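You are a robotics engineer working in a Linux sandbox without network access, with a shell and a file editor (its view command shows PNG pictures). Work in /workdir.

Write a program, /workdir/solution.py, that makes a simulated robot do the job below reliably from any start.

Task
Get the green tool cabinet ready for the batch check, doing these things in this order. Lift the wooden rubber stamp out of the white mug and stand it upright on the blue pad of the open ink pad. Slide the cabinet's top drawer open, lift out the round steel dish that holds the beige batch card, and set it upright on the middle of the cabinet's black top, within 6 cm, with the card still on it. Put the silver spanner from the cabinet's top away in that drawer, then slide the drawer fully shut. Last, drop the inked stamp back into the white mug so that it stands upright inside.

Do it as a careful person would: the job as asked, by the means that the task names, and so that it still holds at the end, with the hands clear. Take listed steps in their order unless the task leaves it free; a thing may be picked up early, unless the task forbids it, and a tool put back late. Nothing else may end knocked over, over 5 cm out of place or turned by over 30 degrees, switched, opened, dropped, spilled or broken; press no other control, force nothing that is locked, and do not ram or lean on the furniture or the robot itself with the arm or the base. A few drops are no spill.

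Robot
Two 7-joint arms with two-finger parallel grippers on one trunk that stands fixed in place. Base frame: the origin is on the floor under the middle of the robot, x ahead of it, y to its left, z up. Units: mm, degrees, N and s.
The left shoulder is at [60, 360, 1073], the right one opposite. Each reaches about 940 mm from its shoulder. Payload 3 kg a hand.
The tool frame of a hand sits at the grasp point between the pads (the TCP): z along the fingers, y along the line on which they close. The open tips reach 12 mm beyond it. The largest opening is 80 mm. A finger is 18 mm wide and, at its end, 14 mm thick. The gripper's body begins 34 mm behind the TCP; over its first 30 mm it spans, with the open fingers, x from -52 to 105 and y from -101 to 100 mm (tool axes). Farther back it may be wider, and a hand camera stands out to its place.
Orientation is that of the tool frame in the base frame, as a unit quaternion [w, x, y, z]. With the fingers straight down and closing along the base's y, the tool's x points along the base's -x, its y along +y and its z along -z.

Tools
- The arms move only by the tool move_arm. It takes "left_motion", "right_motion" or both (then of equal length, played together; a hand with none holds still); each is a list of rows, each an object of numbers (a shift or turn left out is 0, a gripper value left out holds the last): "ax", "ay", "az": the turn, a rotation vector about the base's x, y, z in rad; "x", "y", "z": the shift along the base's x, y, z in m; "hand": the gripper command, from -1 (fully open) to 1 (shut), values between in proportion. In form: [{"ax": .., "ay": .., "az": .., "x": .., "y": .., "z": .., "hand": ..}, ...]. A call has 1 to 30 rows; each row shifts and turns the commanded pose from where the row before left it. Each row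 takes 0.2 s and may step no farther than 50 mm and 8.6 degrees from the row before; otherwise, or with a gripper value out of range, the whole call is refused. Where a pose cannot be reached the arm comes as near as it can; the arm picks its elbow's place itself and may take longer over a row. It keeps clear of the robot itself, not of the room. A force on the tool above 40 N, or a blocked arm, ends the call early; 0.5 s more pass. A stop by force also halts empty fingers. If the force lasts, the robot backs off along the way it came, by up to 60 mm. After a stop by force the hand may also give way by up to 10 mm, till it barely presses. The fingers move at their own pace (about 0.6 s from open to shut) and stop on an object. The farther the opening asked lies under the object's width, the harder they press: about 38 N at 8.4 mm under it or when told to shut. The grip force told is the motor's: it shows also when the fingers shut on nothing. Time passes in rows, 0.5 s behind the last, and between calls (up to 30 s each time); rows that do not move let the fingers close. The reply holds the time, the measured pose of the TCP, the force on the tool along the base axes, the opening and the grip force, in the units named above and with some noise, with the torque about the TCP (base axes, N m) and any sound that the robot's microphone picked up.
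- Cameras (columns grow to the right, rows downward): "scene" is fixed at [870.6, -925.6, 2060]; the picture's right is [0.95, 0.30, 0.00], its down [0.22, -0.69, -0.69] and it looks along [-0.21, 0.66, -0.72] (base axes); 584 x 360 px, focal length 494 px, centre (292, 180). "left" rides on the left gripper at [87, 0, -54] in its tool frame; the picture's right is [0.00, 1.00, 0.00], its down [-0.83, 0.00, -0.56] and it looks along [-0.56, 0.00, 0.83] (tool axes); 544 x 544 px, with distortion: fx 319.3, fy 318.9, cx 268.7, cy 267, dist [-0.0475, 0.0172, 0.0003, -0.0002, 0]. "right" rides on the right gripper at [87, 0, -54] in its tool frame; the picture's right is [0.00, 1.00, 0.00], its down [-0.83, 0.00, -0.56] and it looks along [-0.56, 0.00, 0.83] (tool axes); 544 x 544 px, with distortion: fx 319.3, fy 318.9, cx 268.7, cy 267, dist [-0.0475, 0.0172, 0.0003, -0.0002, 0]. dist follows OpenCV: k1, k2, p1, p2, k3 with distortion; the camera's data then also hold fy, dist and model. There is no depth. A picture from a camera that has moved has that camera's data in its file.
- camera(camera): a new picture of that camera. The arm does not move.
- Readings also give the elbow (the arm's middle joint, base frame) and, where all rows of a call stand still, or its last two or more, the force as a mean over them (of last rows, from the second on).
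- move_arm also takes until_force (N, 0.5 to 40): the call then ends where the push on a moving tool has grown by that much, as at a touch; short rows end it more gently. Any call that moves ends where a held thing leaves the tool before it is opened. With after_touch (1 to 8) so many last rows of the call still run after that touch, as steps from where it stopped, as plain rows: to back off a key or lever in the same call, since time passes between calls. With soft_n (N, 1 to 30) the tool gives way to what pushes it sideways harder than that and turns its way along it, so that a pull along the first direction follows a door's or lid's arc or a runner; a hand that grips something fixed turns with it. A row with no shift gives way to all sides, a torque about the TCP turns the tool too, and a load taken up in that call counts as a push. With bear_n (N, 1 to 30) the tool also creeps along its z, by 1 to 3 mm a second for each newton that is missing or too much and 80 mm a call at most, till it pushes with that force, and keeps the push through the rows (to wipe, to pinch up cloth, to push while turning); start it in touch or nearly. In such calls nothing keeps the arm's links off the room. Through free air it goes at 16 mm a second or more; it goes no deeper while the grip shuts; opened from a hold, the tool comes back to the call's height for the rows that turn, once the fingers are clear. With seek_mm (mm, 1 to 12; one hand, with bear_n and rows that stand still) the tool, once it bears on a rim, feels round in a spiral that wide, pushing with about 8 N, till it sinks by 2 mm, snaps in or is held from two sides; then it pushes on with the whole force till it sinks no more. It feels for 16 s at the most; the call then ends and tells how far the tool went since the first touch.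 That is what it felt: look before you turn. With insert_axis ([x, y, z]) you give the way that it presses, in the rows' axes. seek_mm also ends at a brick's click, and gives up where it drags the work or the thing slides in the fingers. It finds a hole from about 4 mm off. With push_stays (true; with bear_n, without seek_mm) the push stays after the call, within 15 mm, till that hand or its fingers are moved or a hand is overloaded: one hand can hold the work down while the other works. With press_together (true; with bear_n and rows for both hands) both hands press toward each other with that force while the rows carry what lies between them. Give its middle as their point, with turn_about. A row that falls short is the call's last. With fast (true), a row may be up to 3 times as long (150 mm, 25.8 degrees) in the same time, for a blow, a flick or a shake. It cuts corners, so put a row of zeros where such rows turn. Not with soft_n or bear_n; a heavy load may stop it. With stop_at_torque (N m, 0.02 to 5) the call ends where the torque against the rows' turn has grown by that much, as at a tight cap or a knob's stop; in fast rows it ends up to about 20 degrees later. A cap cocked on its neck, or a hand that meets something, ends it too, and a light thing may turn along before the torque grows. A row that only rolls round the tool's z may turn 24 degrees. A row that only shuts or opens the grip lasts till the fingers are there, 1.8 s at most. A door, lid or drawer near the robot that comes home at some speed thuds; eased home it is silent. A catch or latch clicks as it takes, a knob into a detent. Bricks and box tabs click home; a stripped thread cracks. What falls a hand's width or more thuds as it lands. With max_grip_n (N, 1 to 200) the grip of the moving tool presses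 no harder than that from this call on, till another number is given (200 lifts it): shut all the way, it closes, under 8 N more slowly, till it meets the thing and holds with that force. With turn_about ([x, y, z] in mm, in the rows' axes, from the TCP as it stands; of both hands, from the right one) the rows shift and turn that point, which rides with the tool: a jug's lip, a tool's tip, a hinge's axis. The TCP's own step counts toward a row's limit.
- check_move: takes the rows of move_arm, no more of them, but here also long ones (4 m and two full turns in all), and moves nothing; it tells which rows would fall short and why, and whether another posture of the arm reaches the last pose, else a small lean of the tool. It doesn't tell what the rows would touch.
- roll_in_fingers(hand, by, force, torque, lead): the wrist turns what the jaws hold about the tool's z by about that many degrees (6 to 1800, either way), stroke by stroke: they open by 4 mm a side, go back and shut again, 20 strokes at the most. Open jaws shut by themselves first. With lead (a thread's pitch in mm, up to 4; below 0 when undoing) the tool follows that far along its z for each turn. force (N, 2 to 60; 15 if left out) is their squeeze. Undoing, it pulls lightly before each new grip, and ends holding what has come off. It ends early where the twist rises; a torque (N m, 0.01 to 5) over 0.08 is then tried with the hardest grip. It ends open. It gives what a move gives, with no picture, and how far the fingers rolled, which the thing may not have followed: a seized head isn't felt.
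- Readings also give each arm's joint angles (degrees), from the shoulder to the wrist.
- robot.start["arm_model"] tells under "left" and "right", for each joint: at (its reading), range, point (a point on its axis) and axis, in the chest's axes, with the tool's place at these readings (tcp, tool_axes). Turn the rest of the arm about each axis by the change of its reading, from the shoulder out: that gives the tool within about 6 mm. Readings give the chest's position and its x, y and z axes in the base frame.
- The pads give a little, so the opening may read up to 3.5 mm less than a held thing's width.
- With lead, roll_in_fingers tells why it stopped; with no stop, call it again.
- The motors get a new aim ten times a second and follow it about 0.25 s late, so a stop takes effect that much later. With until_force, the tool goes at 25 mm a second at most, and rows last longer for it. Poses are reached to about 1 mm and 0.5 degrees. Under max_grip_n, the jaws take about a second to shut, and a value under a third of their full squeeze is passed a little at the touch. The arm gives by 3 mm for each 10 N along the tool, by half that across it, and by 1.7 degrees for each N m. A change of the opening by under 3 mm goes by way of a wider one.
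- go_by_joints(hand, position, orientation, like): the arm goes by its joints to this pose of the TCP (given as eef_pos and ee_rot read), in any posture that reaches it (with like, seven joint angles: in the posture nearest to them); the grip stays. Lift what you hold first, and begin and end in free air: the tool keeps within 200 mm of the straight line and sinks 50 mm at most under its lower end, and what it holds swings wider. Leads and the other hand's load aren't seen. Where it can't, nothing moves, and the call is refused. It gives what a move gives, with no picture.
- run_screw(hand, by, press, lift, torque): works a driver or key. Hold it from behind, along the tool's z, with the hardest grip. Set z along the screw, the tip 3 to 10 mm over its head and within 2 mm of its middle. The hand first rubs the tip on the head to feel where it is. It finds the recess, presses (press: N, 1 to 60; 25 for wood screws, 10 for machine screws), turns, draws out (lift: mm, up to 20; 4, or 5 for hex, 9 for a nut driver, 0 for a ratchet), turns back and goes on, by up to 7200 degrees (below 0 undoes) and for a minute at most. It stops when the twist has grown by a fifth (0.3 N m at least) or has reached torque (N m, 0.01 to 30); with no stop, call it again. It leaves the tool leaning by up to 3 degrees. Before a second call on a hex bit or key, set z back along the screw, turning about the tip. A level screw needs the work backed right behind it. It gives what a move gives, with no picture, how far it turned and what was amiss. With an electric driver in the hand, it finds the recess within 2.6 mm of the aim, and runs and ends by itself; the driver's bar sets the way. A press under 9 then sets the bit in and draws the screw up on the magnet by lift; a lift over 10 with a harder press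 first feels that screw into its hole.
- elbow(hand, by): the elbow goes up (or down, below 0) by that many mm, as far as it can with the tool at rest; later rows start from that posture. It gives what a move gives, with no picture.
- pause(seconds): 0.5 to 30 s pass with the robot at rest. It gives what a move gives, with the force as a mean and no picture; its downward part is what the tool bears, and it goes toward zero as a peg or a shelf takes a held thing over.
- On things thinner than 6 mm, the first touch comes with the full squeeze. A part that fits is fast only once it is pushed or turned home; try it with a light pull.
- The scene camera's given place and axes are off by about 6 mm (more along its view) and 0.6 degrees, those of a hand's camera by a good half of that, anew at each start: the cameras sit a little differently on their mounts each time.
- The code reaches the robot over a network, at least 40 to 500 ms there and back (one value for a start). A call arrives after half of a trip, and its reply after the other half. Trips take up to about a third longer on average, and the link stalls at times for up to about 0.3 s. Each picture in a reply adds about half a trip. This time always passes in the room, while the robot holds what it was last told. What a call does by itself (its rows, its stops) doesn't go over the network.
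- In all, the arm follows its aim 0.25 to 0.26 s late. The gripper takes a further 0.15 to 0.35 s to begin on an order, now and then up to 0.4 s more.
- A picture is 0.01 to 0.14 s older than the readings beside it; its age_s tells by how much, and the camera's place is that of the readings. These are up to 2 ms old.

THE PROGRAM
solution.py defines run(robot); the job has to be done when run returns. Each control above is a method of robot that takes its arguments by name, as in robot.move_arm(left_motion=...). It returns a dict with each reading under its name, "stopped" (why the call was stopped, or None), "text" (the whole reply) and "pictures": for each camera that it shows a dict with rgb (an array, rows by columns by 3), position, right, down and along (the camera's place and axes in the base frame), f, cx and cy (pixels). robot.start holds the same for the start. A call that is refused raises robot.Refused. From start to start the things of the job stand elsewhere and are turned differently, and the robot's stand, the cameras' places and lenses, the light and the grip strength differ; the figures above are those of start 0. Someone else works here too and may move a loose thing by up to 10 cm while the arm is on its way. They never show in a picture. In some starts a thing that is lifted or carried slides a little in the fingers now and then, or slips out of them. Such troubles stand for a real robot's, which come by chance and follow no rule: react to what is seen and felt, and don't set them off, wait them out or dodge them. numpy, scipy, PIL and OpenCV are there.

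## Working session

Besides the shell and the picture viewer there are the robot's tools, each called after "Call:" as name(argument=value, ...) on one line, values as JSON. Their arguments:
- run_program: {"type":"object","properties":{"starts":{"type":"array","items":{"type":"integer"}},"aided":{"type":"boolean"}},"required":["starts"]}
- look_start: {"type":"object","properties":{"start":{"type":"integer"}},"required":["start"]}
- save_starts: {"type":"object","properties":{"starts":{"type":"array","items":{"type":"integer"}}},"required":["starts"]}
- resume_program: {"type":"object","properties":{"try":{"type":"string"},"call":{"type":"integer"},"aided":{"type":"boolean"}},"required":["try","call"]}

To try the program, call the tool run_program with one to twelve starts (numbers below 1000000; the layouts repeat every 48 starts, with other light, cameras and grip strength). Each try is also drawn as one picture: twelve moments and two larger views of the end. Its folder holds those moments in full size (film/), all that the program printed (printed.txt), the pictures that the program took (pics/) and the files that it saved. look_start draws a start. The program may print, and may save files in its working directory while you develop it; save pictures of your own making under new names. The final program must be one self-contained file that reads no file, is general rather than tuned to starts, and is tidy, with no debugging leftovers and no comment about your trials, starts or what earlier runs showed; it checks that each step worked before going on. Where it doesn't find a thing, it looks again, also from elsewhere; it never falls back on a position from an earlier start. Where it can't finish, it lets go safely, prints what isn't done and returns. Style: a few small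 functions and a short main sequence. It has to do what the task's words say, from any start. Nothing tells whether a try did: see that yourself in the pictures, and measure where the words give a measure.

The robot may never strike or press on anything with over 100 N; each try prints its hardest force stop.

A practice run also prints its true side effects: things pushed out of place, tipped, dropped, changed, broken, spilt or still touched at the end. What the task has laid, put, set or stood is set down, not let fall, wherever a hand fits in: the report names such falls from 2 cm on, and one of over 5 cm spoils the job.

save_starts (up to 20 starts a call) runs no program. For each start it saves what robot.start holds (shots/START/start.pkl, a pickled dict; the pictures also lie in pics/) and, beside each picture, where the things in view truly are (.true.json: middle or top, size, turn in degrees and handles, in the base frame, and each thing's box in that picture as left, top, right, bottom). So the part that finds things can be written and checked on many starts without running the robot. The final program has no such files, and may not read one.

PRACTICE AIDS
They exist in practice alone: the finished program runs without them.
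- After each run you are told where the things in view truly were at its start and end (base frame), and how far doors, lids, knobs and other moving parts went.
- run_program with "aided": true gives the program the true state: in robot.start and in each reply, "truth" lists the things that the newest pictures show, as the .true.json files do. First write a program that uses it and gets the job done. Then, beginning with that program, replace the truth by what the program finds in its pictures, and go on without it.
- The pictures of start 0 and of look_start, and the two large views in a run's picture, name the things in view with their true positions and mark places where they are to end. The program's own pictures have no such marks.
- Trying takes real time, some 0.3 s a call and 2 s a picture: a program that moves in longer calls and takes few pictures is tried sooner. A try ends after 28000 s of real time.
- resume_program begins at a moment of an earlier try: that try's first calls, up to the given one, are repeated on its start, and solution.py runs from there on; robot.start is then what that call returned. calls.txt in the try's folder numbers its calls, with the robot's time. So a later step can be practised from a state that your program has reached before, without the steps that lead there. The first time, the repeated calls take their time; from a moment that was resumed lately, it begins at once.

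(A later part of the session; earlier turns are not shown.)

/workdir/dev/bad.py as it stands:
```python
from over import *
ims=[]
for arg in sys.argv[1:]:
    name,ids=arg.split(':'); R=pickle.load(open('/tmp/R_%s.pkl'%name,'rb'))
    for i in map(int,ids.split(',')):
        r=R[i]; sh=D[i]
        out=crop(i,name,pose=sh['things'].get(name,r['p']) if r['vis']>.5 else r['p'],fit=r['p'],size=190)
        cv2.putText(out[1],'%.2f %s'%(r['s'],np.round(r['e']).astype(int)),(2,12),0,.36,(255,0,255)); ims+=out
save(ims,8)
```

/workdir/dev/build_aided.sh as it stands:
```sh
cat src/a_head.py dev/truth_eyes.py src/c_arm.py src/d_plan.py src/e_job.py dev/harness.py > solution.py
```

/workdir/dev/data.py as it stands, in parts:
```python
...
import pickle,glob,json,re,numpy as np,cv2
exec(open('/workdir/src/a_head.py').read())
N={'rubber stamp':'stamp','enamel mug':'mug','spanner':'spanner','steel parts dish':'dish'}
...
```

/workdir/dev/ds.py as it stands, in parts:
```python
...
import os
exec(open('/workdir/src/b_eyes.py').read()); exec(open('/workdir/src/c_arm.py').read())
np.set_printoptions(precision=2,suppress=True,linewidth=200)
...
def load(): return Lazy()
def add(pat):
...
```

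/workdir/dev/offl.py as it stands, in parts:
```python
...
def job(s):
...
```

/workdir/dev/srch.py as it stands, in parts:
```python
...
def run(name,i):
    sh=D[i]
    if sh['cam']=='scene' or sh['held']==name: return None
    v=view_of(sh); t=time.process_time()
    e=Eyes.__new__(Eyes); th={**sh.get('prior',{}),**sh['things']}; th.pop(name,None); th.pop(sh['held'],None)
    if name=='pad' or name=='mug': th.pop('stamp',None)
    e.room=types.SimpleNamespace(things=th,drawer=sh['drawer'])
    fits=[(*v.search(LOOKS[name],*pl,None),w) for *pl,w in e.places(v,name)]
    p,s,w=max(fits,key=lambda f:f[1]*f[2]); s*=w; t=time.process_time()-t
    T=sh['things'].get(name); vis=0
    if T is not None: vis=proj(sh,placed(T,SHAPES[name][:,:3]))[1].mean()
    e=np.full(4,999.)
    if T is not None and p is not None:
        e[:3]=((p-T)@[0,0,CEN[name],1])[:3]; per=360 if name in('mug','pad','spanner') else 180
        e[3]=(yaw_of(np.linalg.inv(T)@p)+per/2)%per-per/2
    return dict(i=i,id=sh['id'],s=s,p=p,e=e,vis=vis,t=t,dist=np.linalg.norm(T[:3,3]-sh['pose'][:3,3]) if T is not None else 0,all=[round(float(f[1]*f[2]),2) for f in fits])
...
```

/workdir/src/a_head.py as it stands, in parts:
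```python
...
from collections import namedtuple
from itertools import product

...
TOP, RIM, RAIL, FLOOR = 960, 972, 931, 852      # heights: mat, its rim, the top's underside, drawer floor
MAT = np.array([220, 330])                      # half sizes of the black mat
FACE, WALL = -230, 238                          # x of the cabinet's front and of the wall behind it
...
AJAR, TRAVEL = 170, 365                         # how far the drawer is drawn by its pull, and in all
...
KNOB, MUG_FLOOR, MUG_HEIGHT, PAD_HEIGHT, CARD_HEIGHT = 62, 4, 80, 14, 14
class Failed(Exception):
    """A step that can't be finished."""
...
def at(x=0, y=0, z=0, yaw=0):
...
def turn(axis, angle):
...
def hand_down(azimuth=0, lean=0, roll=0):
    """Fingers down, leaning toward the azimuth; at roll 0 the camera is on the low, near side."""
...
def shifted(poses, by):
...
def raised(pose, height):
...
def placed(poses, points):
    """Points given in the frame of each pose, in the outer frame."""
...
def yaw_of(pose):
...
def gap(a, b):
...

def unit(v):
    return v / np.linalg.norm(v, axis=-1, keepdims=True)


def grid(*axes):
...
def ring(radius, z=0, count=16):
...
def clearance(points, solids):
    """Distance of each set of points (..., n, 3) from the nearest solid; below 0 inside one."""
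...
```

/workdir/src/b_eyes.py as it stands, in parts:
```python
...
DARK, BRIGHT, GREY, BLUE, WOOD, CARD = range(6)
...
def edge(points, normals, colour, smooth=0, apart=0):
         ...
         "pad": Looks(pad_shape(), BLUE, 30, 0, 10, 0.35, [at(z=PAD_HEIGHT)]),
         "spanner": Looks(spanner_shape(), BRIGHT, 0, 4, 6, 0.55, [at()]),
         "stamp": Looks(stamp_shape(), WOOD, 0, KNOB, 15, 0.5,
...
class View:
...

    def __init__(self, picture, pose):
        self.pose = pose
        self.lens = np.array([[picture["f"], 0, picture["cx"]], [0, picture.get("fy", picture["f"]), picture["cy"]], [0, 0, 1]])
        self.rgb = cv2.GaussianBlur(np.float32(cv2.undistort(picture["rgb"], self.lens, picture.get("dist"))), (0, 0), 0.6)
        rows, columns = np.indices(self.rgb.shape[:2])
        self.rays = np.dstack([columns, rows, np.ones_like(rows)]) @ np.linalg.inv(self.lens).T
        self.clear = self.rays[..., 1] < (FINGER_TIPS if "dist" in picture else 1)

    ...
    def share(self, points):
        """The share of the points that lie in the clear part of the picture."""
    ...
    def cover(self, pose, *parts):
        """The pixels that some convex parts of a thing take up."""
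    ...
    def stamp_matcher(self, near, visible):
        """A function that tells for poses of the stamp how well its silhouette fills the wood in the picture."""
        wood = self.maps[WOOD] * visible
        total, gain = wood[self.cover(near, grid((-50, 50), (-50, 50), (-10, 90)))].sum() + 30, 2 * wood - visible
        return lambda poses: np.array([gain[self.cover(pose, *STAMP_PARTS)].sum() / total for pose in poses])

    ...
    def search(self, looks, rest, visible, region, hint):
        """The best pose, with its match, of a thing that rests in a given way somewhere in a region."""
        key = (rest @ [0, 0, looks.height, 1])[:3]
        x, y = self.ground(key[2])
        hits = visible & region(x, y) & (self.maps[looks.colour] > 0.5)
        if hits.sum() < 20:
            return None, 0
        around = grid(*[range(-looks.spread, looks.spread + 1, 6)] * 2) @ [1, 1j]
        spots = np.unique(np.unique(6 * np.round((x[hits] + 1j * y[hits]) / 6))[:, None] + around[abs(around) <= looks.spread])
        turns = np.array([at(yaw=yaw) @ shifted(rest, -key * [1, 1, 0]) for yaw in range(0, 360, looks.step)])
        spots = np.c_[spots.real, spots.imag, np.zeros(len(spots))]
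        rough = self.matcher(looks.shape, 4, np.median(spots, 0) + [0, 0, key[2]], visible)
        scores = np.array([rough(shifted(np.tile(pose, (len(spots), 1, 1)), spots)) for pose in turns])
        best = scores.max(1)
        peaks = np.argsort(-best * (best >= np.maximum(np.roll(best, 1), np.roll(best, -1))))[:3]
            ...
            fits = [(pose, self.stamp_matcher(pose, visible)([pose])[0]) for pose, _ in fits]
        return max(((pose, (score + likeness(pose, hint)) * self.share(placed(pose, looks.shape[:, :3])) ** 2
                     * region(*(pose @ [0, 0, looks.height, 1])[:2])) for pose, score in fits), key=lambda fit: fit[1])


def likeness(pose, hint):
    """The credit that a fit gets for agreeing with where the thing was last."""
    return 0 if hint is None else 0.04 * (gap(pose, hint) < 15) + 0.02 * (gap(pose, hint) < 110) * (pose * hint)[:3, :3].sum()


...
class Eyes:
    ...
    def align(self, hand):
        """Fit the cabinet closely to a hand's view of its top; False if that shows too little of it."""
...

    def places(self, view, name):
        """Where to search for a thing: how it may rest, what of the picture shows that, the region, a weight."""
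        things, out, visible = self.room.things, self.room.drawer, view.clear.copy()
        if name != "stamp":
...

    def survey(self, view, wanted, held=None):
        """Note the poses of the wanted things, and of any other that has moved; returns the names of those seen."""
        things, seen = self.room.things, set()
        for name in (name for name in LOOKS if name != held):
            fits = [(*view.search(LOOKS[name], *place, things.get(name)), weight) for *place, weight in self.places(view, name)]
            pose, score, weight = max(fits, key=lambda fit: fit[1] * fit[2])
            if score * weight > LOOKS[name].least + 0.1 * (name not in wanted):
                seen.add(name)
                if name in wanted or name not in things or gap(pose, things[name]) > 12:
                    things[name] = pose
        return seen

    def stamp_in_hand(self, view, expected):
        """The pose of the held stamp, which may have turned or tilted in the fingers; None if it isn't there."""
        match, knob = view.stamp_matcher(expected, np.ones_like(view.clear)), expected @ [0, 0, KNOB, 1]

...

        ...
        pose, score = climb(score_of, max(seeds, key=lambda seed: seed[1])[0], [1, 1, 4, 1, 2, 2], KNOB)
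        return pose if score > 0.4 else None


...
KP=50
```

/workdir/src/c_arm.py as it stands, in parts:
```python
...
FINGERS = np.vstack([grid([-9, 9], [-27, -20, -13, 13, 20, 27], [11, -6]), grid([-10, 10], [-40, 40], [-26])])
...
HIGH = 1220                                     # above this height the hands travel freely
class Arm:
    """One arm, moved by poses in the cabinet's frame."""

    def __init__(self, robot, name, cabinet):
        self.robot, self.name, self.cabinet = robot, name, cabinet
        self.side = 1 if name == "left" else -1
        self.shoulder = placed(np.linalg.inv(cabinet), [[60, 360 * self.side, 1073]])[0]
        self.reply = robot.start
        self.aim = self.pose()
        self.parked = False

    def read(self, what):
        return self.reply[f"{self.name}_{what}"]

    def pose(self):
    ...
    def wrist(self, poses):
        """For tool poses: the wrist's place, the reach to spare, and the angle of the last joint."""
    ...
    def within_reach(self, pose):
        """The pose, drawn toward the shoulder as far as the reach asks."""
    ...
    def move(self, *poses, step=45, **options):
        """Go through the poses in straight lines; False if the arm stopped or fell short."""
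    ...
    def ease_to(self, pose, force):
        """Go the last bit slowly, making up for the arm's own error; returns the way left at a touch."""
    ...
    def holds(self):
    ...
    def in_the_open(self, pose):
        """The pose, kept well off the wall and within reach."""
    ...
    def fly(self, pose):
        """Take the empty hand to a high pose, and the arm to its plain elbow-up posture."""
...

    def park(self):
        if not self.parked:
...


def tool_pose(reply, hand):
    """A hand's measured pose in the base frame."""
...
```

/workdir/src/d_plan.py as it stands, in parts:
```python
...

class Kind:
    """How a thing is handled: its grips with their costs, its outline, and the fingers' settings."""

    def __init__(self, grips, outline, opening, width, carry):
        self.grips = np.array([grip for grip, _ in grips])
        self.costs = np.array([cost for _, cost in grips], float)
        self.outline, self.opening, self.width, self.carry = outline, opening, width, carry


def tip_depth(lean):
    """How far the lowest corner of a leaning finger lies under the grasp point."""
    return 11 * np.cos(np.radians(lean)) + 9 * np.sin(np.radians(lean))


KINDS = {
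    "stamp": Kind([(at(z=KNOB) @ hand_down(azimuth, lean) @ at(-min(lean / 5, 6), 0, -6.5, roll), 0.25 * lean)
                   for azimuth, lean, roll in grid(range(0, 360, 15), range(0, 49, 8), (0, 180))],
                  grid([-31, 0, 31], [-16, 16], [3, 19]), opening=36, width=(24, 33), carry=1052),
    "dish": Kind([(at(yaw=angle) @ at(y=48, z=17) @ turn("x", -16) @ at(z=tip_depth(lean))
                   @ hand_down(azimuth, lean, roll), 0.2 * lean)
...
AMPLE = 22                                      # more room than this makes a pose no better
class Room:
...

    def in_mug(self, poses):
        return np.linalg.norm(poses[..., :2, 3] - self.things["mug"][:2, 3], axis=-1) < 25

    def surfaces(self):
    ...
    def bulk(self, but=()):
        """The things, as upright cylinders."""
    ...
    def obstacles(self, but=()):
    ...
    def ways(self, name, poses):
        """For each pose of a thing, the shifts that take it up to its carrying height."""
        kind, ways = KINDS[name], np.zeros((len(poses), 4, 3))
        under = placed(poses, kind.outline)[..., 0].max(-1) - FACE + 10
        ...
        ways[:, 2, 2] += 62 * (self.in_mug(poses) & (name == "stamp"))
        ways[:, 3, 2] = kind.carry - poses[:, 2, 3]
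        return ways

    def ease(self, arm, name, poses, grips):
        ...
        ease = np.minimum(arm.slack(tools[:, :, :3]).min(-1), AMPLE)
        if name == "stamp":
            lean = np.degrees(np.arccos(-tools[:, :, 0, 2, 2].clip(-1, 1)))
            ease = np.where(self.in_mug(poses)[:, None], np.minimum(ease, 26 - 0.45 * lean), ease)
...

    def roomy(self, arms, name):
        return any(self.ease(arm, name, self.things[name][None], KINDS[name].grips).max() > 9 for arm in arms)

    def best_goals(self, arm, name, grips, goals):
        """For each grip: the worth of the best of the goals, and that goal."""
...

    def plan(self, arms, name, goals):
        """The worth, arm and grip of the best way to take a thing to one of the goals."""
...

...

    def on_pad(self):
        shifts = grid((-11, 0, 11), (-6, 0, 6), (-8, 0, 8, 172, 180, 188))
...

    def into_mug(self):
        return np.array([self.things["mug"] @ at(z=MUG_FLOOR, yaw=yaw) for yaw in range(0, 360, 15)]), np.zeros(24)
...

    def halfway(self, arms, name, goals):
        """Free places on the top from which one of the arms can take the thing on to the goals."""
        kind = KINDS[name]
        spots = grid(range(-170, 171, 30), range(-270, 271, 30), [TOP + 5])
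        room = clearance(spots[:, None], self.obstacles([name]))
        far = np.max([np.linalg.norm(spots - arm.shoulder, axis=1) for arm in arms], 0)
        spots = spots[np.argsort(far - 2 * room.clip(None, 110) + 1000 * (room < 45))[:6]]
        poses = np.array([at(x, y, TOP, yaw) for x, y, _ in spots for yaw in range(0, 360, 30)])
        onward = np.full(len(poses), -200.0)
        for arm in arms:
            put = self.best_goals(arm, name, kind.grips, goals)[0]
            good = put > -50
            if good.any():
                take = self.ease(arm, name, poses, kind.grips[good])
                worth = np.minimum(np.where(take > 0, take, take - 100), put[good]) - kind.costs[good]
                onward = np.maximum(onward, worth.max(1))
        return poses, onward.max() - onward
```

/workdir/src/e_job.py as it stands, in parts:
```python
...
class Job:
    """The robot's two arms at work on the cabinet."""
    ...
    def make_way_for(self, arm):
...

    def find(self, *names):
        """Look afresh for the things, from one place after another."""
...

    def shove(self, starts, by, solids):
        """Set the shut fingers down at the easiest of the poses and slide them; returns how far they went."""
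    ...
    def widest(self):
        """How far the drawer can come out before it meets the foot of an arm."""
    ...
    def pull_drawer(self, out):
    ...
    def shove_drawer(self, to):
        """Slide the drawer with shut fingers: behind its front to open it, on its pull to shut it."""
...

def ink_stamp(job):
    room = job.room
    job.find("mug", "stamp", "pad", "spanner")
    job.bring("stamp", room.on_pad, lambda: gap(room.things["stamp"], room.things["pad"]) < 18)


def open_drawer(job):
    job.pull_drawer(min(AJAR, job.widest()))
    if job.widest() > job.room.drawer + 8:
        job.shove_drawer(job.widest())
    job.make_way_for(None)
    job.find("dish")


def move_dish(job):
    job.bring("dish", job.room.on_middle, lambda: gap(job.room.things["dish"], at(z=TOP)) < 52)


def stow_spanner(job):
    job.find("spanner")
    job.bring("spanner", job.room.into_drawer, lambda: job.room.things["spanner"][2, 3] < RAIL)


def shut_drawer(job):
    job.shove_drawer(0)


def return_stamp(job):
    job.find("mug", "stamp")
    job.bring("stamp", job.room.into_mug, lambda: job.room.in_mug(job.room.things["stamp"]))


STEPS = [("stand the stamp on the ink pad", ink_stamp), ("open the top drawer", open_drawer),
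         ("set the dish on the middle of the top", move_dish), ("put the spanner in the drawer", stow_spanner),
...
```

```bash
cd /workdir/dev && python3 bad.py stamp:274,292,350,443,197,14 spanner:239,520 && python3 -c "
import pickle
R=pickle.load(open('/tmp/R_stamp.pkl','rb'))
for i in (274,292,350,443,197,465,467,485,524,562,459): print(i,R[i]['all'],R[i]['e'].round())"
```

```text
274 [0.0, 0.0, 0.57, 0.0, 0.5, 0.0, 0.8] [ 58. -10. -46. -11.]
292 [0.0, 0.0, 0.58, 0.0, 0.24, 0.0, 0.74] [ 45.  37. -46.  40.]
350 [0.0, 0.0, 0.58, 0.0, 0.3, 0.0, 0.71] [ 44. -36. -46. -42.]
443 [0.0, 0.0, 0.53, 0.0, 0.31, 0.0, 0.69] [ 42. -38. -46. -45.]
197 [0.0, 0.0, 0.4, 0.0, 0.54, 0.0, 0.56] [ 65.  13. -46.  75.]
465 [0.0, 0.0, -0.34, 0.0, 0.57, 0.0, 0.9] [ 2.  3.  1. -0.]
467 [0.0, 0.0, -0.34, 0.0, 0.85, 0.0, 0.92] [-0.  2.  2.  0.]
485 [0.0, 0.0, 0.52, 0.0, 0.91, 0.0, 0.31] [2. 1. 1. 0.]
524 [0.0, 0.95, 0.0, 0.34, 0.18, 0.85, 0.59] [1. 0. 0. 0.]
562 [0.0, 0.94, 0.0, 0.4, 0.17, 0.84, 0.59] [-0.  0. -0.  0.]
459 [0.0, 0.0, 0.71, 0.0, 0.33, 0.0, 0.62] [-0. -0.  0. -0.]
```

View /tmp/v.png

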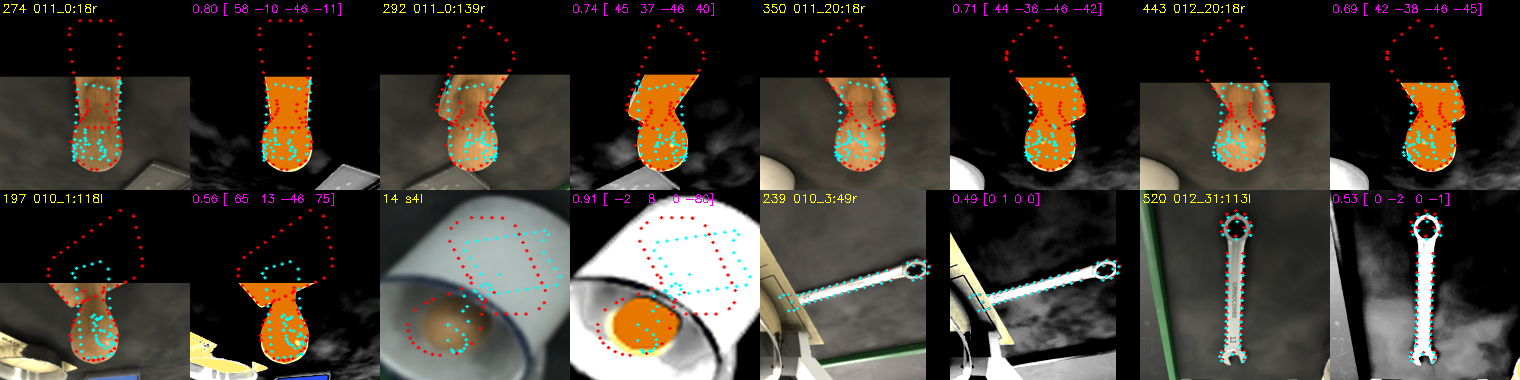

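```bash
cd /workdir && cp -r src src_aided_bak && python3 - <<'E'
def edit(f):
    global s,F
    F=f; s=open(f).read()
def rep(a,b):
    global s
    assert a in s,a
    s=s.replace(a,b)
def cut(a,b,new):
    global s
    i=s.index(a); j=s.index(b,i) if b else len(s); s=s[:i]+new+s[j:]
def done(): open(F,'w').write(s)

edit('src/b_eyes.py')
cut('        return max(((pose, (score + likeness','\n\ndef likeness','''        return max(((pose, (score + likeness(pose, hint)) * region(*(pose @ [0, 0, looks.height, 1])[:2]))
                    for pose, score in fits), key=lambda fit: fit[1])
''')
rep('''            if score * weight > LOOKS[name].least + 0.1 * (name not in wanted):
                seen.add(name)
                if name in wanted or name not in things or gap(pose, things[name]) > 12:
''','''            score *= score > 0 and weight * view.share(placed(pose, LOOKS[name].shape[:, :3])) ** 2
            log("   see", name, round(score, 2), pose, name in wanted)
            if score > LOOKS[name].least + 0.1 * (name not in wanted):
                seen.add(name)
                if name in wanted or name not in things or change(pose, things[name]) > 14:
''')
rep("BRIGHT, 0, 4, 6, 0.55,","BRIGHT, 0, 4, 6, 0.48,")
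rep("/ KP)","/ 60)"); rep("KP=50\n","")
rep('''def survey(self, view, wanted, held=None):''','''def survey(self, view, *wanted, held=None):''')
rep('''        wood = self.maps[WOOD] * visible
        total, gain = wood[self.cover(near, grid((-50, 50), (-50, 50), (-10, 90)))].sum() + 30, 2 * wood - visible
''','''        wood = self.maps[WOOD] * visible
        total, gain = wood[self.cover(near, grid((-50, 50), (-50, 50), (-10, 90)))].sum() + 30, 2 * wood - visible
''')
done()

edit('src/a_head.py')
rep('''def unit(v):''','''def change(a, b):
    """How far apart two poses of a small thing are, its turn included."""
    return gap(a, b) + 25 * np.linalg.norm(a[:3, :3] - b[:3, :3])


def unit(v):''')
done()

edit('src/c_arm.py')
cut('    def __init__','    def read','''    def __init__(self, robot, name, cabinet):
        self.robot, self.name, self.side = robot, name, 1 if name == "left" else -1
        self.reply, self.parked = robot.start, False
        self.cabinet, self.aim = np.eye(4), tool_pose(robot.start, name)
        self.refer_to(cabinet)

    def refer_to(self, cabinet):
        self.cabinet, self.aim = cabinet, np.linalg.inv(cabinet) @ self.cabinet @ self.aim
        self.shoulder = placed(np.linalg.inv(cabinet), [[60, 360 * self.side, 1073]])[0]

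''')
rep('''    def park(self):''','''    def lookout(self, target, azimuth):
        """A high pose from which the camera, facing about that way, has a point in the middle of its clear view."""
        spot = self.in_the_open(at(*target[:2], 1370, azimuth) @ at(-230) @ hand_down())[:3, 3]
        x, y, z = target - spot
        lean = np.clip(np.degrees(np.arctan2(np.hypot(x, y) + 87, 54 - z)) - 26, 0, 40)
        return at(*spot) @ hand_down(np.degrees(np.arctan2(y, x)), lean)

    def glide(self, goal, via):
        """Take the hand by way of a point to a pose, turning it the way round that the wrist allows."""
        start, spin = self.aim, Rotation.from_matrix((goal @ np.linalg.inv(self.aim))[:3, :3])
        twist = (np.degrees(2 * np.arctan2(*spin.as_quat()[2:])) + 180) % 360 - 180
        swing = (Rotation.from_euler("z", -twist, degrees=True) * spin).as_rotvec()
        paths = []
        for angle in (twist, twist - 360 * np.sign(twist)):
            times = np.linspace(0, 1, 3 + 2 * int(max(abs(angle), 60 * np.linalg.norm(swing)) / 48))
            path = np.array([at(yaw=angle * t) for t in times])
            path[:, :3, :3] = path[:, :3, :3] @ Rotation.from_rotvec(times[:, None] * swing).as_matrix() @ start[:3, :3]
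            path[:, :3, 3] = np.transpose([np.interp(times, (0, 0.5, 1), xs) for xs in zip(start[:3, 3], via, goal[:3, 3])])
            paths.append(path)
        path = min(paths, key=lambda poses: abs(np.diff(self.wrist(poses)[2])).sum())
        keep = self.in_the_open if abs(twist) + 60 * np.linalg.norm(swing) > 30 else self.within_reach
        return self.move(*map(keep, path[1:-1]), goal, step=30)

    def park(self):''')
done()

edit('src/d_plan.py')
cut('class Kind','def tip_depth','''class Kind:
    """How a thing is handled: its grips with their costs, its outline, and the fingers' settings."""

    def __init__(self, grips, outline, opening, width, carry, hub=0):
        self.grips = np.array([grip for grip, _ in grips])
        self.costs = np.array([cost for _, cost in grips], float)
        self.outline, self.opening, self.width = outline, opening, width
        self.carry, self.hub = carry, hub               # the height at which a point on its axis is carried


''')
rep('''KINDS = {
''','''STAMP_OUTLINE = np.vstack([grid([-31, 0, 31], [-16, 16], [3, 19]), ring(16, KNOB, 4), [[0, 0, 78]]])
KINDS = {
''')
rep('''                  grid([-31, 0, 31], [-16, 16], [3, 19]), opening=36, width=(24, 33), carry=1052),
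''','''                  STAMP_OUTLINE, opening=38, width=(24, 33), carry=1116, hub=KNOB),
    "fallen stamp": Kind([(at(z=KNOB - 1) @ hand_down(azimuth, lean) @ at(0, 0, -3, roll), 0)
                          for azimuth, lean, roll in grid(range(0, 360, 90), range(45, 118, 9), (0, 180))],
                         STAMP_OUTLINE, opening=42, width=(24, 33), carry=1116, hub=KNOB),
''')
rep('''    def in_mug(self, poses):''','''    def kind(self, name):
        return KINDS["fallen stamp" if name == "stamp" and not upright(self.things[name]) else name]

    def in_mug(self, poses):''')
rep("kind, ways = KINDS[name], np","kind, ways = self.kind(name), np")
rep("kind.carry - poses[:, 2, 3]","kind.carry - poses[:, 2, 3] - kind.hub * poses[:, 2, 2]")
cut('        if name == "stamp":\n            lean','    def roomy','''        inside = np.broadcast_to(self.in_mug(poses)[:, None] & (name == "stamp"), ease.shape)
        lean = np.degrees(np.arccos(-tools[:, :, 0, 2, 2].clip(-1, 1)))
        ease = np.where(inside, np.minimum(ease, 26 - 0.45 * lean), ease)
        tools, good = tools[ease > 0], ease > 0
        body = clearance(arm.body(tools), self.obstacles([name]) + self.surfaces()).min(-1)
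        fingers = np.where(inside[good], AMPLE, clearance(placed(tools, FINGERS), self.obstacles([name])).min(-1))
        ease[good] = np.minimum.reduce([ease[good], body, 2 * fingers + 3])
        return ease

''')
rep("self.things[name][None], KINDS[name].grips).max() > 9","self.things[name][None], self.kind(name).grips).max() > 9")
cut('    def plan(','    def on_pad','''    def plan(self, arms, name, goals, missed):
        """The worth, arm and grip of the best way to take a thing to one of the goals; grips near
        poses of the hand that have missed it are worth less."""
        kind, plans = self.kind(name), []
        costs = kind.costs + [sum(20 * (change(self.things[name] @ grip, miss) < 20) for miss in missed) for grip in kind.grips]
        for arm in arms:
            take = self.ease(arm, name, self.things[name][None], kind.grips)[0]
            good = np.flatnonzero(take > 0)
            if len(good) and len(goals[0]):
                put = self.best_goals(arm, name, kind.grips[good], goals)[0]
                worth = np.minimum(take[good], put) + 0.2 * (take[good] + put) - costs[good]
                plans.append((worth.max(), arm, kind.grips[good[worth.argmax()]]))
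        return max(plans, key=lambda plan: plan[0], default=(-np.inf, None, None))

    def free(self, name, poses, costs, margin):
        """Those of the poses at which the thing touches nothing; a tight place costs more."""
        room = clearance(placed(poses, KINDS[name].outline), self.obstacles([name]))
        costs = costs + (margin - room).clip(0)
        return poses[room > 3], costs[room > 3]

    def anywhere(self, arms, name, rests):
        """Roomy places on the top, handy for both arms, with the thing resting in one of the given ways."""
        spots = grid(range(-150, 151, 30), range(-240, 241, 30), [TOP + 5])
        room = clearance(spots[:, None], self.obstacles([name]))
        reach = np.sort([np.linalg.norm(spots - arm.shoulder, axis=1) for arm in arms], 0)
        order = np.argsort(0.7 * reach[1] + 0.3 * reach[0] - 2 * room.clip(None, 100) + 1000 * (room < 45))
        chosen = []
        for spot in spots[order]:
            if len(chosen) < 6 and all(np.linalg.norm(spot - other) > 50 for other in chosen):
                chosen.append(spot)
        poses = np.array([at(x, y, TOP, yaw) @ rest for x, y, _ in chosen for yaw in range(0, 360, 30) for rest in rests])
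        return self.free(name, poses, np.zeros(len(poses)), 20)

    def standing(self, arms):
        """Places for standing the stamp up; from a slight tilt it settles by itself."""
        tilts = [at()] + [at(z=10) @ turn("y", angle) for angle in (-18, 18)] + [at(z=2) @ turn("x", angle) for angle in (-9, 9)]
        poses, costs = self.anywhere(arms, "stamp", tilts)
        return poses, costs + 3 * (poses[:, 2, 2] < 0.999)

''')
cut('    def halfway(',None,'''    def halfway(self, arms, name, goals):
        """Free places on the top from which one of the arms can take the thing on to the goals."""
        kind, now = self.kind(name), self.things[name]
        rest = min((at(yaw=0) @ rest @ turn("z", flip) for rest in LOOKS[name].rests for flip in (0, 180)),
                   key=lambda rest: np.linalg.norm(rest[2, :3] - now[2, :3]))
        poses, costs = self.anywhere(arms, name, [rest])
        onward = np.full(len(poses), -200.0)
        for arm in arms:
            put = self.best_goals(arm, name, kind.grips, goals)[0]
            good = put > -50
            if good.any():
                take = self.ease(arm, name, poses, kind.grips[good])
                worth = np.minimum(np.where(take > 0, take, take - 100), put[good]) - kind.costs[good]
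                onward = np.maximum(onward, worth.max(1))
        return poses, costs + (AMPLE - 5 - onward).clip(0)

    def via(self, name, start, end):
        """A point by which to carry a thing, so that it passes neither over other things nor near an edge."""
        vias = np.vstack([[(start + end) / 2], grid(range(-300, 121, 30), range(-270, 271, 45), [end[2]])])
        times = np.linspace(0, 1, 8)[:, None, None]
        points = np.concatenate([start + times * (vias - start), vias + times * (end - vias)]) * [1, 1, 0] + [0, 0, TOP + 5]
        room = np.minimum.reduce([clearance(points[:, :, None], self.bulk([name])) + 30, MAT[1] - abs(points[..., 1]),
                                  points[..., 0] + MAT[0] + self.drawer])
        lengths = np.linalg.norm([vias - start, end - vias], axis=2)
        return vias[(lengths * (1 + (90 - room).clip(0).reshape(2, 8, -1).mean(1) / 12)).sum(0).argmin()]


def upright(pose):
    return pose[2, 2] > 0.95
''')
rep("at(yaw=0) @ rest @ turn","rest @ turn")
done()

edit('src/e_job.py')
cut('    def find(','    def shove(','''    def lookouts(self, target):
        """Send one hand after another to one place after another from which it sees a point."""
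        for azimuth, arm in product((0, 55, -55), sorted(self.arms, key=lambda arm: np.linalg.norm(arm.shoulder - target))):
            self.make_way_for(arm)
            if arm.fly(arm.lookout(target, azimuth)):
                yield arm

    def locate_cabinet(self):
        if not any(self.eyes.align(arm.name) for arm in self.lookouts(np.array([-30, 0, TOP]))):
            raise Failed("I can't make out the cabinet")
        for arm in self.arms:
            arm.refer_to(self.eyes.cabinet)

    def look(self, arm, *wanted, held=None):
        """Whether a hand's camera sees all the wanted things from where it is."""
        return set(wanted) <= self.eyes.survey(self.eyes.view(arm.name), *wanted, held=held)

    def find(self, *names, near=(-30, 0, TOP)):
        """Look afresh for the things: first near a point, then all over the top and the open drawer."""
        missing, drawer = set(names), [(FACE - self.room.drawer / 2, y, FLOOR) for y in (-150, 150)]
        for target in [near, (0, -200, TOP), (0, 200, TOP)] + drawer * (self.room.drawer > 50):
            for arm in islice(self.lookouts(np.array(target, float)), 3):
                missing -= self.eyes.survey(self.eyes.view(arm.name), *missing)
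                if not missing:
                    return
        raise Failed("I can't find the " + " and the ".join(missing))

    def way(self, arm, name, pose, grip):
        """The hand's poses from a thing's place up to its carrying height, and on to where it sees that place."""
        tools = [shifted(pose @ grip, by) for by in self.room.ways(name, pose[None])[0]]
        tools.append(shifted(tools[-1], -100 * tools[-1][:3, 2] * [1, 1, 0] + [0, 0, 15]))
        return tools[:1] + [arm.within_reach(tool) for tool in tools[1:]]

    def holding(self, arm, name):
        low, high = self.room.kind(name).width
        return low < arm.holds() < high

    def pick(self, arm, name, grip, missed):
        """Take a thing up; False if it wasn't where expected or didn't come along."""
        kind, things, expected = self.room.kind(name), self.room.things, self.room.things[name]
        view = self.way(arm, name, expected, grip)[-1]
        self.make_way_for(arm)
        arm.grip(kind.opening)
        if arm.fly(raised(view, HIGH)) and arm.move(view) and self.look(arm, name):
            if change(things[name], expected) > 16:
                return False
            *way, view = self.way(arm, name, things[name], grip)
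            if arm.move(*way[:0:-1], step=25) and arm.ease_to(way[0], 4) < 4.5 and arm.grip(0) and self.holding(arm, name):
                arm.move(*way[1:], step=20)
                if self.holding(arm, name):
                    return True
            else:
                missed.append(way[0])
            self.let_go(arm, name)
        else:
            missed.append(expected @ grip)
        self.find(name, near=expected[:3, 3])
        return False

    def let_go(self, arm, name):
        arm.grip(self.room.kind(name).opening)
        arm.move(arm.within_reach(raised(arm.aim, max(arm.aim[2, 3], 1100))), step=25)

    def carry(self, arm, name, goal):
        arm.glide(goal, self.room.via(name, arm.aim[:3, 3], goal[:3, 3]))
        return self.holding(arm, name)

    def regrip(self, arm, name, grip, *wanted):
        """Look with a thing in the hand; returns the grip as it is now, and whether the wanted things showed."""
        view, pose = self.eyes.view(arm.name), arm.pose() @ np.linalg.inv(grip)
        if name == "stamp":
            pose = self.eyes.stamp_in_hand(view, pose)
        return np.linalg.inv(pose) @ arm.pose(), set(wanted) <= self.eyes.survey(view, *wanted, held=(name, pose))

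    def aim_at(self, arm, name, grip, goals):
        """The way down to the best of the goals for a grip."""
        return self.way(arm, name, self.room.best_goals(arm, name, grip[None], goals())[1][0], grip)

    def bring_over(self, arm, name, grip, goals, marks):
        """Carry the held thing over a goal, looking on the way for the things that mark it; returns
        the way down and the grip, or None if the thing is lost or the marks don't show."""
        grip, _ = self.regrip(arm, name, grip)
        view = self.aim_at(arm, name, grip, goals)[-1]
        aside = 100 * view[:3, 1] * np.sign((arm.aim - view)[:3, 3] @ view[:3, 1] + 1e-6)
        for by in (aside, -aside, [0, 0, 130]) if marks else ():
            if not self.carry(arm, name, arm.in_the_open(shifted(view, by))):
                return None
            grip, seen = self.regrip(arm, name, grip, *marks)
            if seen:
                break
        else:
            if marks:
                return None
        for _ in range(3):
            above = self.aim_at(arm, name, grip, goals)[-2]
            if not self.carry(arm, name, above):
                return None
            grip, _ = self.regrip(arm, name, grip)
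            way = self.aim_at(arm, name, grip, goals)
            if change(way[-2], above) < 20:
                break
        return way, grip

    def set_down(self, arm, name, way, grip):
        """Lower the held thing till it touches, and let go unless it has met something too early."""
        *way, above, view = way
        guarded = [pose for pose in way[:0:-1] if pose[2, 3] < way[0][2, 3] + 110]
        if arm.move(above, raised(above, min(above[2, 3], way[0][2, 3] + 110)), step=25):
            early = arm.ease_to(shifted(way[0], [0, 0, -12]), 3) - 12
            log("early", early)
            if early < 14 and self.holding(arm, name):
                pose = arm.pose() @ np.linalg.inv(grip)
                self.let_go(arm, name)
                self.room.things[name] = pose
                return arm.move(view) and self.look(arm, name)
        if self.holding(arm, name):
            arm.move(above, step=20)
        return False

    def put(self, arm, name, grip, goals, marks):
        """Set the held thing down at the best of the goals, or else on a free place, and look where it is."""
        def spare():
            return self.room.anywhere(self.arms, name, [at()])

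        for aims, signs in [(goals, marks)] * 3 + [(spare, ())] * 2:
            over = self.bring_over(arm, name, grip, aims, signs)
            if over and self.set_down(arm, name, *over):
                return
            if not self.holding(arm, name):
                break
        else:
            arm.ease_to(raised(arm.aim, FLOOR), 3)
        self.let_go(arm, name)
        self.find(name, *marks, near=(*arm.aim[:2, 3], TOP))

    def bring(self, name, goals, done, *marks):
        """Move a thing to one of the goals; if need be, first stand it up, slide it clear or set it down halfway."""
        room, missed, nudges = self.room, [], 0
        for _ in range(12):
            if done():
                return
            aims, signs = (goals, marks) if upright(room.things[name]) else (lambda: room.standing(self.arms), ())
            worth, arm, grip = room.plan(self.arms, name, aims(), missed)
            log("plan", name, round(worth, 1), arm and arm.name, upright(room.things[name]))
            if worth < 10 and nudges < 2 and not room.roomy(self.arms, name):
                nudges += 1
                if any(self.shove(np.array(starts), by, room.obstacles([name]) + room.surfaces())
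                       for starts, by in room.nudges(name)):
                    self.find(name, near=room.things[name][:3, 3])
                    continue
            if worth < 8:
                stops = room.halfway(self.arms, name, aims())
                detour = room.plan(self.arms, name, stops, missed)
                log("plan relay", name, round(detour[0], 1), detour[1] and detour[1].name)
                if detour[0] > worth + 6:
                    (worth, arm, grip), aims, signs = detour, lambda: stops, ()
            if worth < -70:
                raise Failed(f"the {name} or its place is out of my reach")
            if self.pick(arm, name, grip, missed):
                self.put(arm, name, grip, aims, signs)
        raise Failed(f"the {name} didn't get there")

''')
rep('''        guarded = [pose for pose in way[:0:-1] if pose[2, 3] < way[0][2, 3] + 110]
''','')
cut('def ink_stamp','STEPS = ','''def ink_stamp(job):
    room = job.room
    job.locate_cabinet()
    job.find("mug", "stamp", "pad", "spanner")
    job.bring("stamp", room.on_pad, room.stamp_on_pad, "pad")


def open_drawer(job):
    job.pull_drawer(min(AJAR, job.widest()))
    if job.widest() > job.room.drawer + 8:
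        job.shove_drawer(job.widest())


def move_dish(job):
    job.find("dish", near=(FACE - job.room.drawer / 2, 0, FLOOR))
    job.bring("dish", job.room.on_middle, lambda: gap(job.room.things["dish"], at(z=TOP)) < 52)


def stow_spanner(job):
    job.bring("spanner", job.room.into_drawer, lambda: job.room.things["spanner"][2, 3] < RAIL)


def shut_drawer(job):
    job.shove_drawer(0)
    del job.room.things["spanner"]


def return_stamp(job):
    job.find("mug", "stamp", "dish")
    job.bring("stamp", job.room.into_mug, lambda: job.room.in_mug(job.room.things["stamp"]), "mug")


''')
done()
edit('src/d_plan.py')
rep('''    def into_mug(self):''','''    def stamp_on_pad(self):
        stamp = np.linalg.inv(self.things["pad"]) @ self.things["stamp"]
        return upright(stamp) and (abs(placed(stamp, STAMP_OUTLINE)[:, :2]) < [52, 33]).all()

    def into_mug(self):''')
done()
edit('src/a_head.py'); rep("from itertools import product","from itertools import islice, product"); done()
edit('src/b_eyes.py')
rep("def places(self, view, name):","def places(self, view, name, things):")
rep("things, out, visible = self.room.things, self.room.drawer, view.clear.copy()","out, visible = self.room.drawer, view.clear.copy()")
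cut('        things, seen = self.room.things, set()','            pose, score, weight = max','''        things, seen = self.room.things, set()
        for name in (name for name in LOOKS if name not in held):
            fits = [(*view.search(LOOKS[name], *place, things.get(name)), weight)
                    for *place, weight in self.places(view, name, {**things, **dict(held)})]
''')
rep("*wanted, held=None):","*wanted, **held):")
rep("{**things, **dict(held)}","{**things, **held}")
rep("        return pose if score > 0.4 else None","        log('   held', round(score, 2), pose)\n        return pose if score > 0.5 else expected")
rep("tilted in the fingers; None if it isn't there.","tilted in the fingers.")
done()
edit('src/e_job.py')
rep("def look(self, arm, *wanted, held=None):","def look(self, arm, *wanted):"); rep("*wanted, held=held)","*wanted)"); rep("held=(name, pose))","**{name: pose})")
done()
E
sed -i 's/e.places(v,name)/e.places(v,name,th)/' dev/srch.py
cat > dev/harness.py <<'E'



# ---- development harness
import pickle, time
np.set_printoptions(precision=1, suppress=True, linewidth=200)
NOW={}
def truth_poses(truth):
    N={'rubber stamp':'stamp','enamel mug':'mug','spanner':'spanner','steel parts dish':'dish'}; out={}
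    for t in truth:
        n=N.get(t['name'])
        if t['name']=='ink pad' and 'top' in t: n='pad'; p=at(*t['top'],t['yaw'])
        elif n is None: continue
        elif n=='stamp':
            c=np.array(t['centre']); p=at(*c,t['yaw'])
            if t['tilt']>3:
                z=unit(np.array(t['handles'][0])-c); x=unit(p[:3,0]-z*(z@p[:3,0])+[0,0,1e-3]); p[:3,:3]=np.c_[x,np.cross(z,x),z]
            p=p@at(z=-39)
        else:
            p=at(*t['centre'][:2],t['foot_top_z'][0]+(2 if n=='spanner' else 0),t['yaw'])
            if n=='mug': p=p@at(-15.5)
        out[n]=(p,t.get('tilt',0))
    return out
def show(p): return '%s y%d'%(np.round(p[:3,3]).astype(int),yaw_of(p))+(' t%d'%np.degrees(np.arccos(p[2,2].clip(-1,1))) if p[2,2]<.998 else '')
def log(*a):
    if a[0] in ('   see','   held'):
        name,score,pose=('stamp',*a[1:]) if a[0]=='   held' else a[1:4]; wanted=a[0]=='   held' or a[4]; a=[a[0],name+'!'*wanted,'%.2f'%score]
        if score<.3 and not wanted: return
        if pose is not None:
            a.append(show(pose)); T=NOW.get('truth',{}).get(name)
            if T:
                t=np.linalg.inv(NOW['job'].eyes.cabinet)@T[0]; a.append('err %s'%(pose-t)[:3,3])
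                if gap(pose,t)>5 and score>LOOKS[name].least or T[1]>3: a.append(('WRONG ' if gap(pose,t)>5 else '')+'true %s tilt %d'%(show(t),T[1]))
    print(*a, file=open('log.txt', 'a'))
class Spy:
    def __init__(s, robot): s._r=robot; s.start=robot.start; s.Refused=robot.Refused; s.n=0; s.keep(robot.start)
    def keep(s,r):
        if r.get('pictures'):
            pickle.dump({k:v for k,v in r.items() if k!='text'},open('shot%03d.pkl'%s.n,'wb')); NOW['truth']=truth_poses(r.get('truth',[]))
    def __getattr__(s, name):
        def call(**kw):
            try: r=getattr(s._r,name)(**kw)
            except s.Refused as e: log('REFUSED',name,e); raise
            s.n+=1
            if name=='camera':
                j=NOW.get('job'); r['state']=j and dict(things=dict(j.room.things),drawer=j.room.drawer,cabinet=j.eyes.cabinet,mount=j.eyes.mounts[kw['camera']])
                log('#%d'%s.n,'camera',kw['camera']); s.keep(r); return r
            if name=='check_move':
                if 'short' in r['text']: log('#%d'%s.n,'check',r['text'][:130])
                return r
            h=kw.get('hand') or ('left' if 'left_motion' in kw else 'right')
            rows=kw.get(h+'_motion',[]); j=NOW.get('job'); C=np.linalg.inv(j.eyes.cabinet) if j else np.eye(4)
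            ex=[l.replace('the force on the tool changed by as much as was asked; the commanded pose now lies on the row\'s line, as far along as the tool got','touch')[:200] for l in r['text'].split('\n') if not l.startswith(('left_','right_','chest','clock','truth','stops so')) and 'joints allow' not in l]
            log('#%d'%s.n,r['clock'],h[0].upper(),name[:4],len(rows),kw.get('until_force',''),(C@tool_pose(r,h))[:3,3],'F',np.round(r[h+'_wrist_force']).astype(int),'w',r[h+'_opening'],'q',np.round(r[h+'_joint angles']).astype(int),*ex)
            return r
        return call
_move=Arm.move
def _m(self,*poses,**kw):
    r=_move(self,*poses,**kw); e=self.pose()[:3,3]-poses[-1][:3,3]
    if np.linalg.norm(e)>3.5 and 'until_force' not in kw: log('      off',e,'lean',round(np.degrees(np.arccos(-poses[-1][2,2].clip(-1,1)))))
    return r
Arm.move=_m
_init=Job.__init__
def _i(self,robot): _init(self,robot); NOW['job']=self
Job.__init__=_i
_loc=Job.locate_cabinet
def _l(self):
    rough=self.eyes.cabinet; _loc(self); log('cabinet',self.eyes.cabinet[:2,3],'%.2f'%yaw_of(self.eyes.cabinet),'rough',rough[:2,3])
Job.locate_cabinet=_l
_run=run
def run(robot):
    t=time.process_time()
    try: _run(Spy(robot))
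    finally: log('cpu',time.process_time()-t)
E
cat > dev/build.sh <<'E'
cd /workdir; cat src/a_head.py src/b_eyes.py src/c_arm.py src/d_plan.py src/e_job.py dev/harness.py $1 > solution.py; python3 -c "import solution"
E
sh dev/build.sh; cat dev/offl.py dev/brief.sh
```

```text
import sys; sys.path.insert(0,'/workdir'); sys.path.insert(0,'/workdir/dev')
import numpy as np, common
import solution as S
S.log=lambda *a:None
class R: pass
def job(s):
    r=R(); r.start=common.start(s); T=common.truth(s); r.start['truth']=list(T.values()); return S.Job(r)
if __name__=='__main__':
  for s in range(48):
    j=job(s); room=j.room; T=room.things
    if len(T)<4: print(s,'missing',list(T)); continue
    w=j.widest(); mug=T['mug'][:3,3]
    d=min(np.hypot(*(mug-a.shoulder)[:2]) for a in j.arms)
    T['stamp']=T['pad'].copy(); T['dish']=S.at(z=960); room.drawer=w
    p=room.plan(j.arms,'spanner',room.into_drawer())
    lean=np.degrees(np.arccos(-p[2][2,2])) if p[1] else -1
    print(s,'widest %d mug %d'%(w,d),'spanner',T['spanner'][:2,3].round(),round(S.yaw_of(T['spanner'])),'worth %.0f'%p[0],p[1] and p[1].name,'lean %.0f'%lean, p[1] and round(p[2][0,3]))
for d in "$@"; do echo == $d; grep -E "^(plan|shove|   truth|REFUSED|Stopped)|stopped|reach|left the|slid|thud|heard" $d/log.txt | grep -v "hand): touch" | grep -v "was None" | cut -c1-260; cat $d/printed.txt; done
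```

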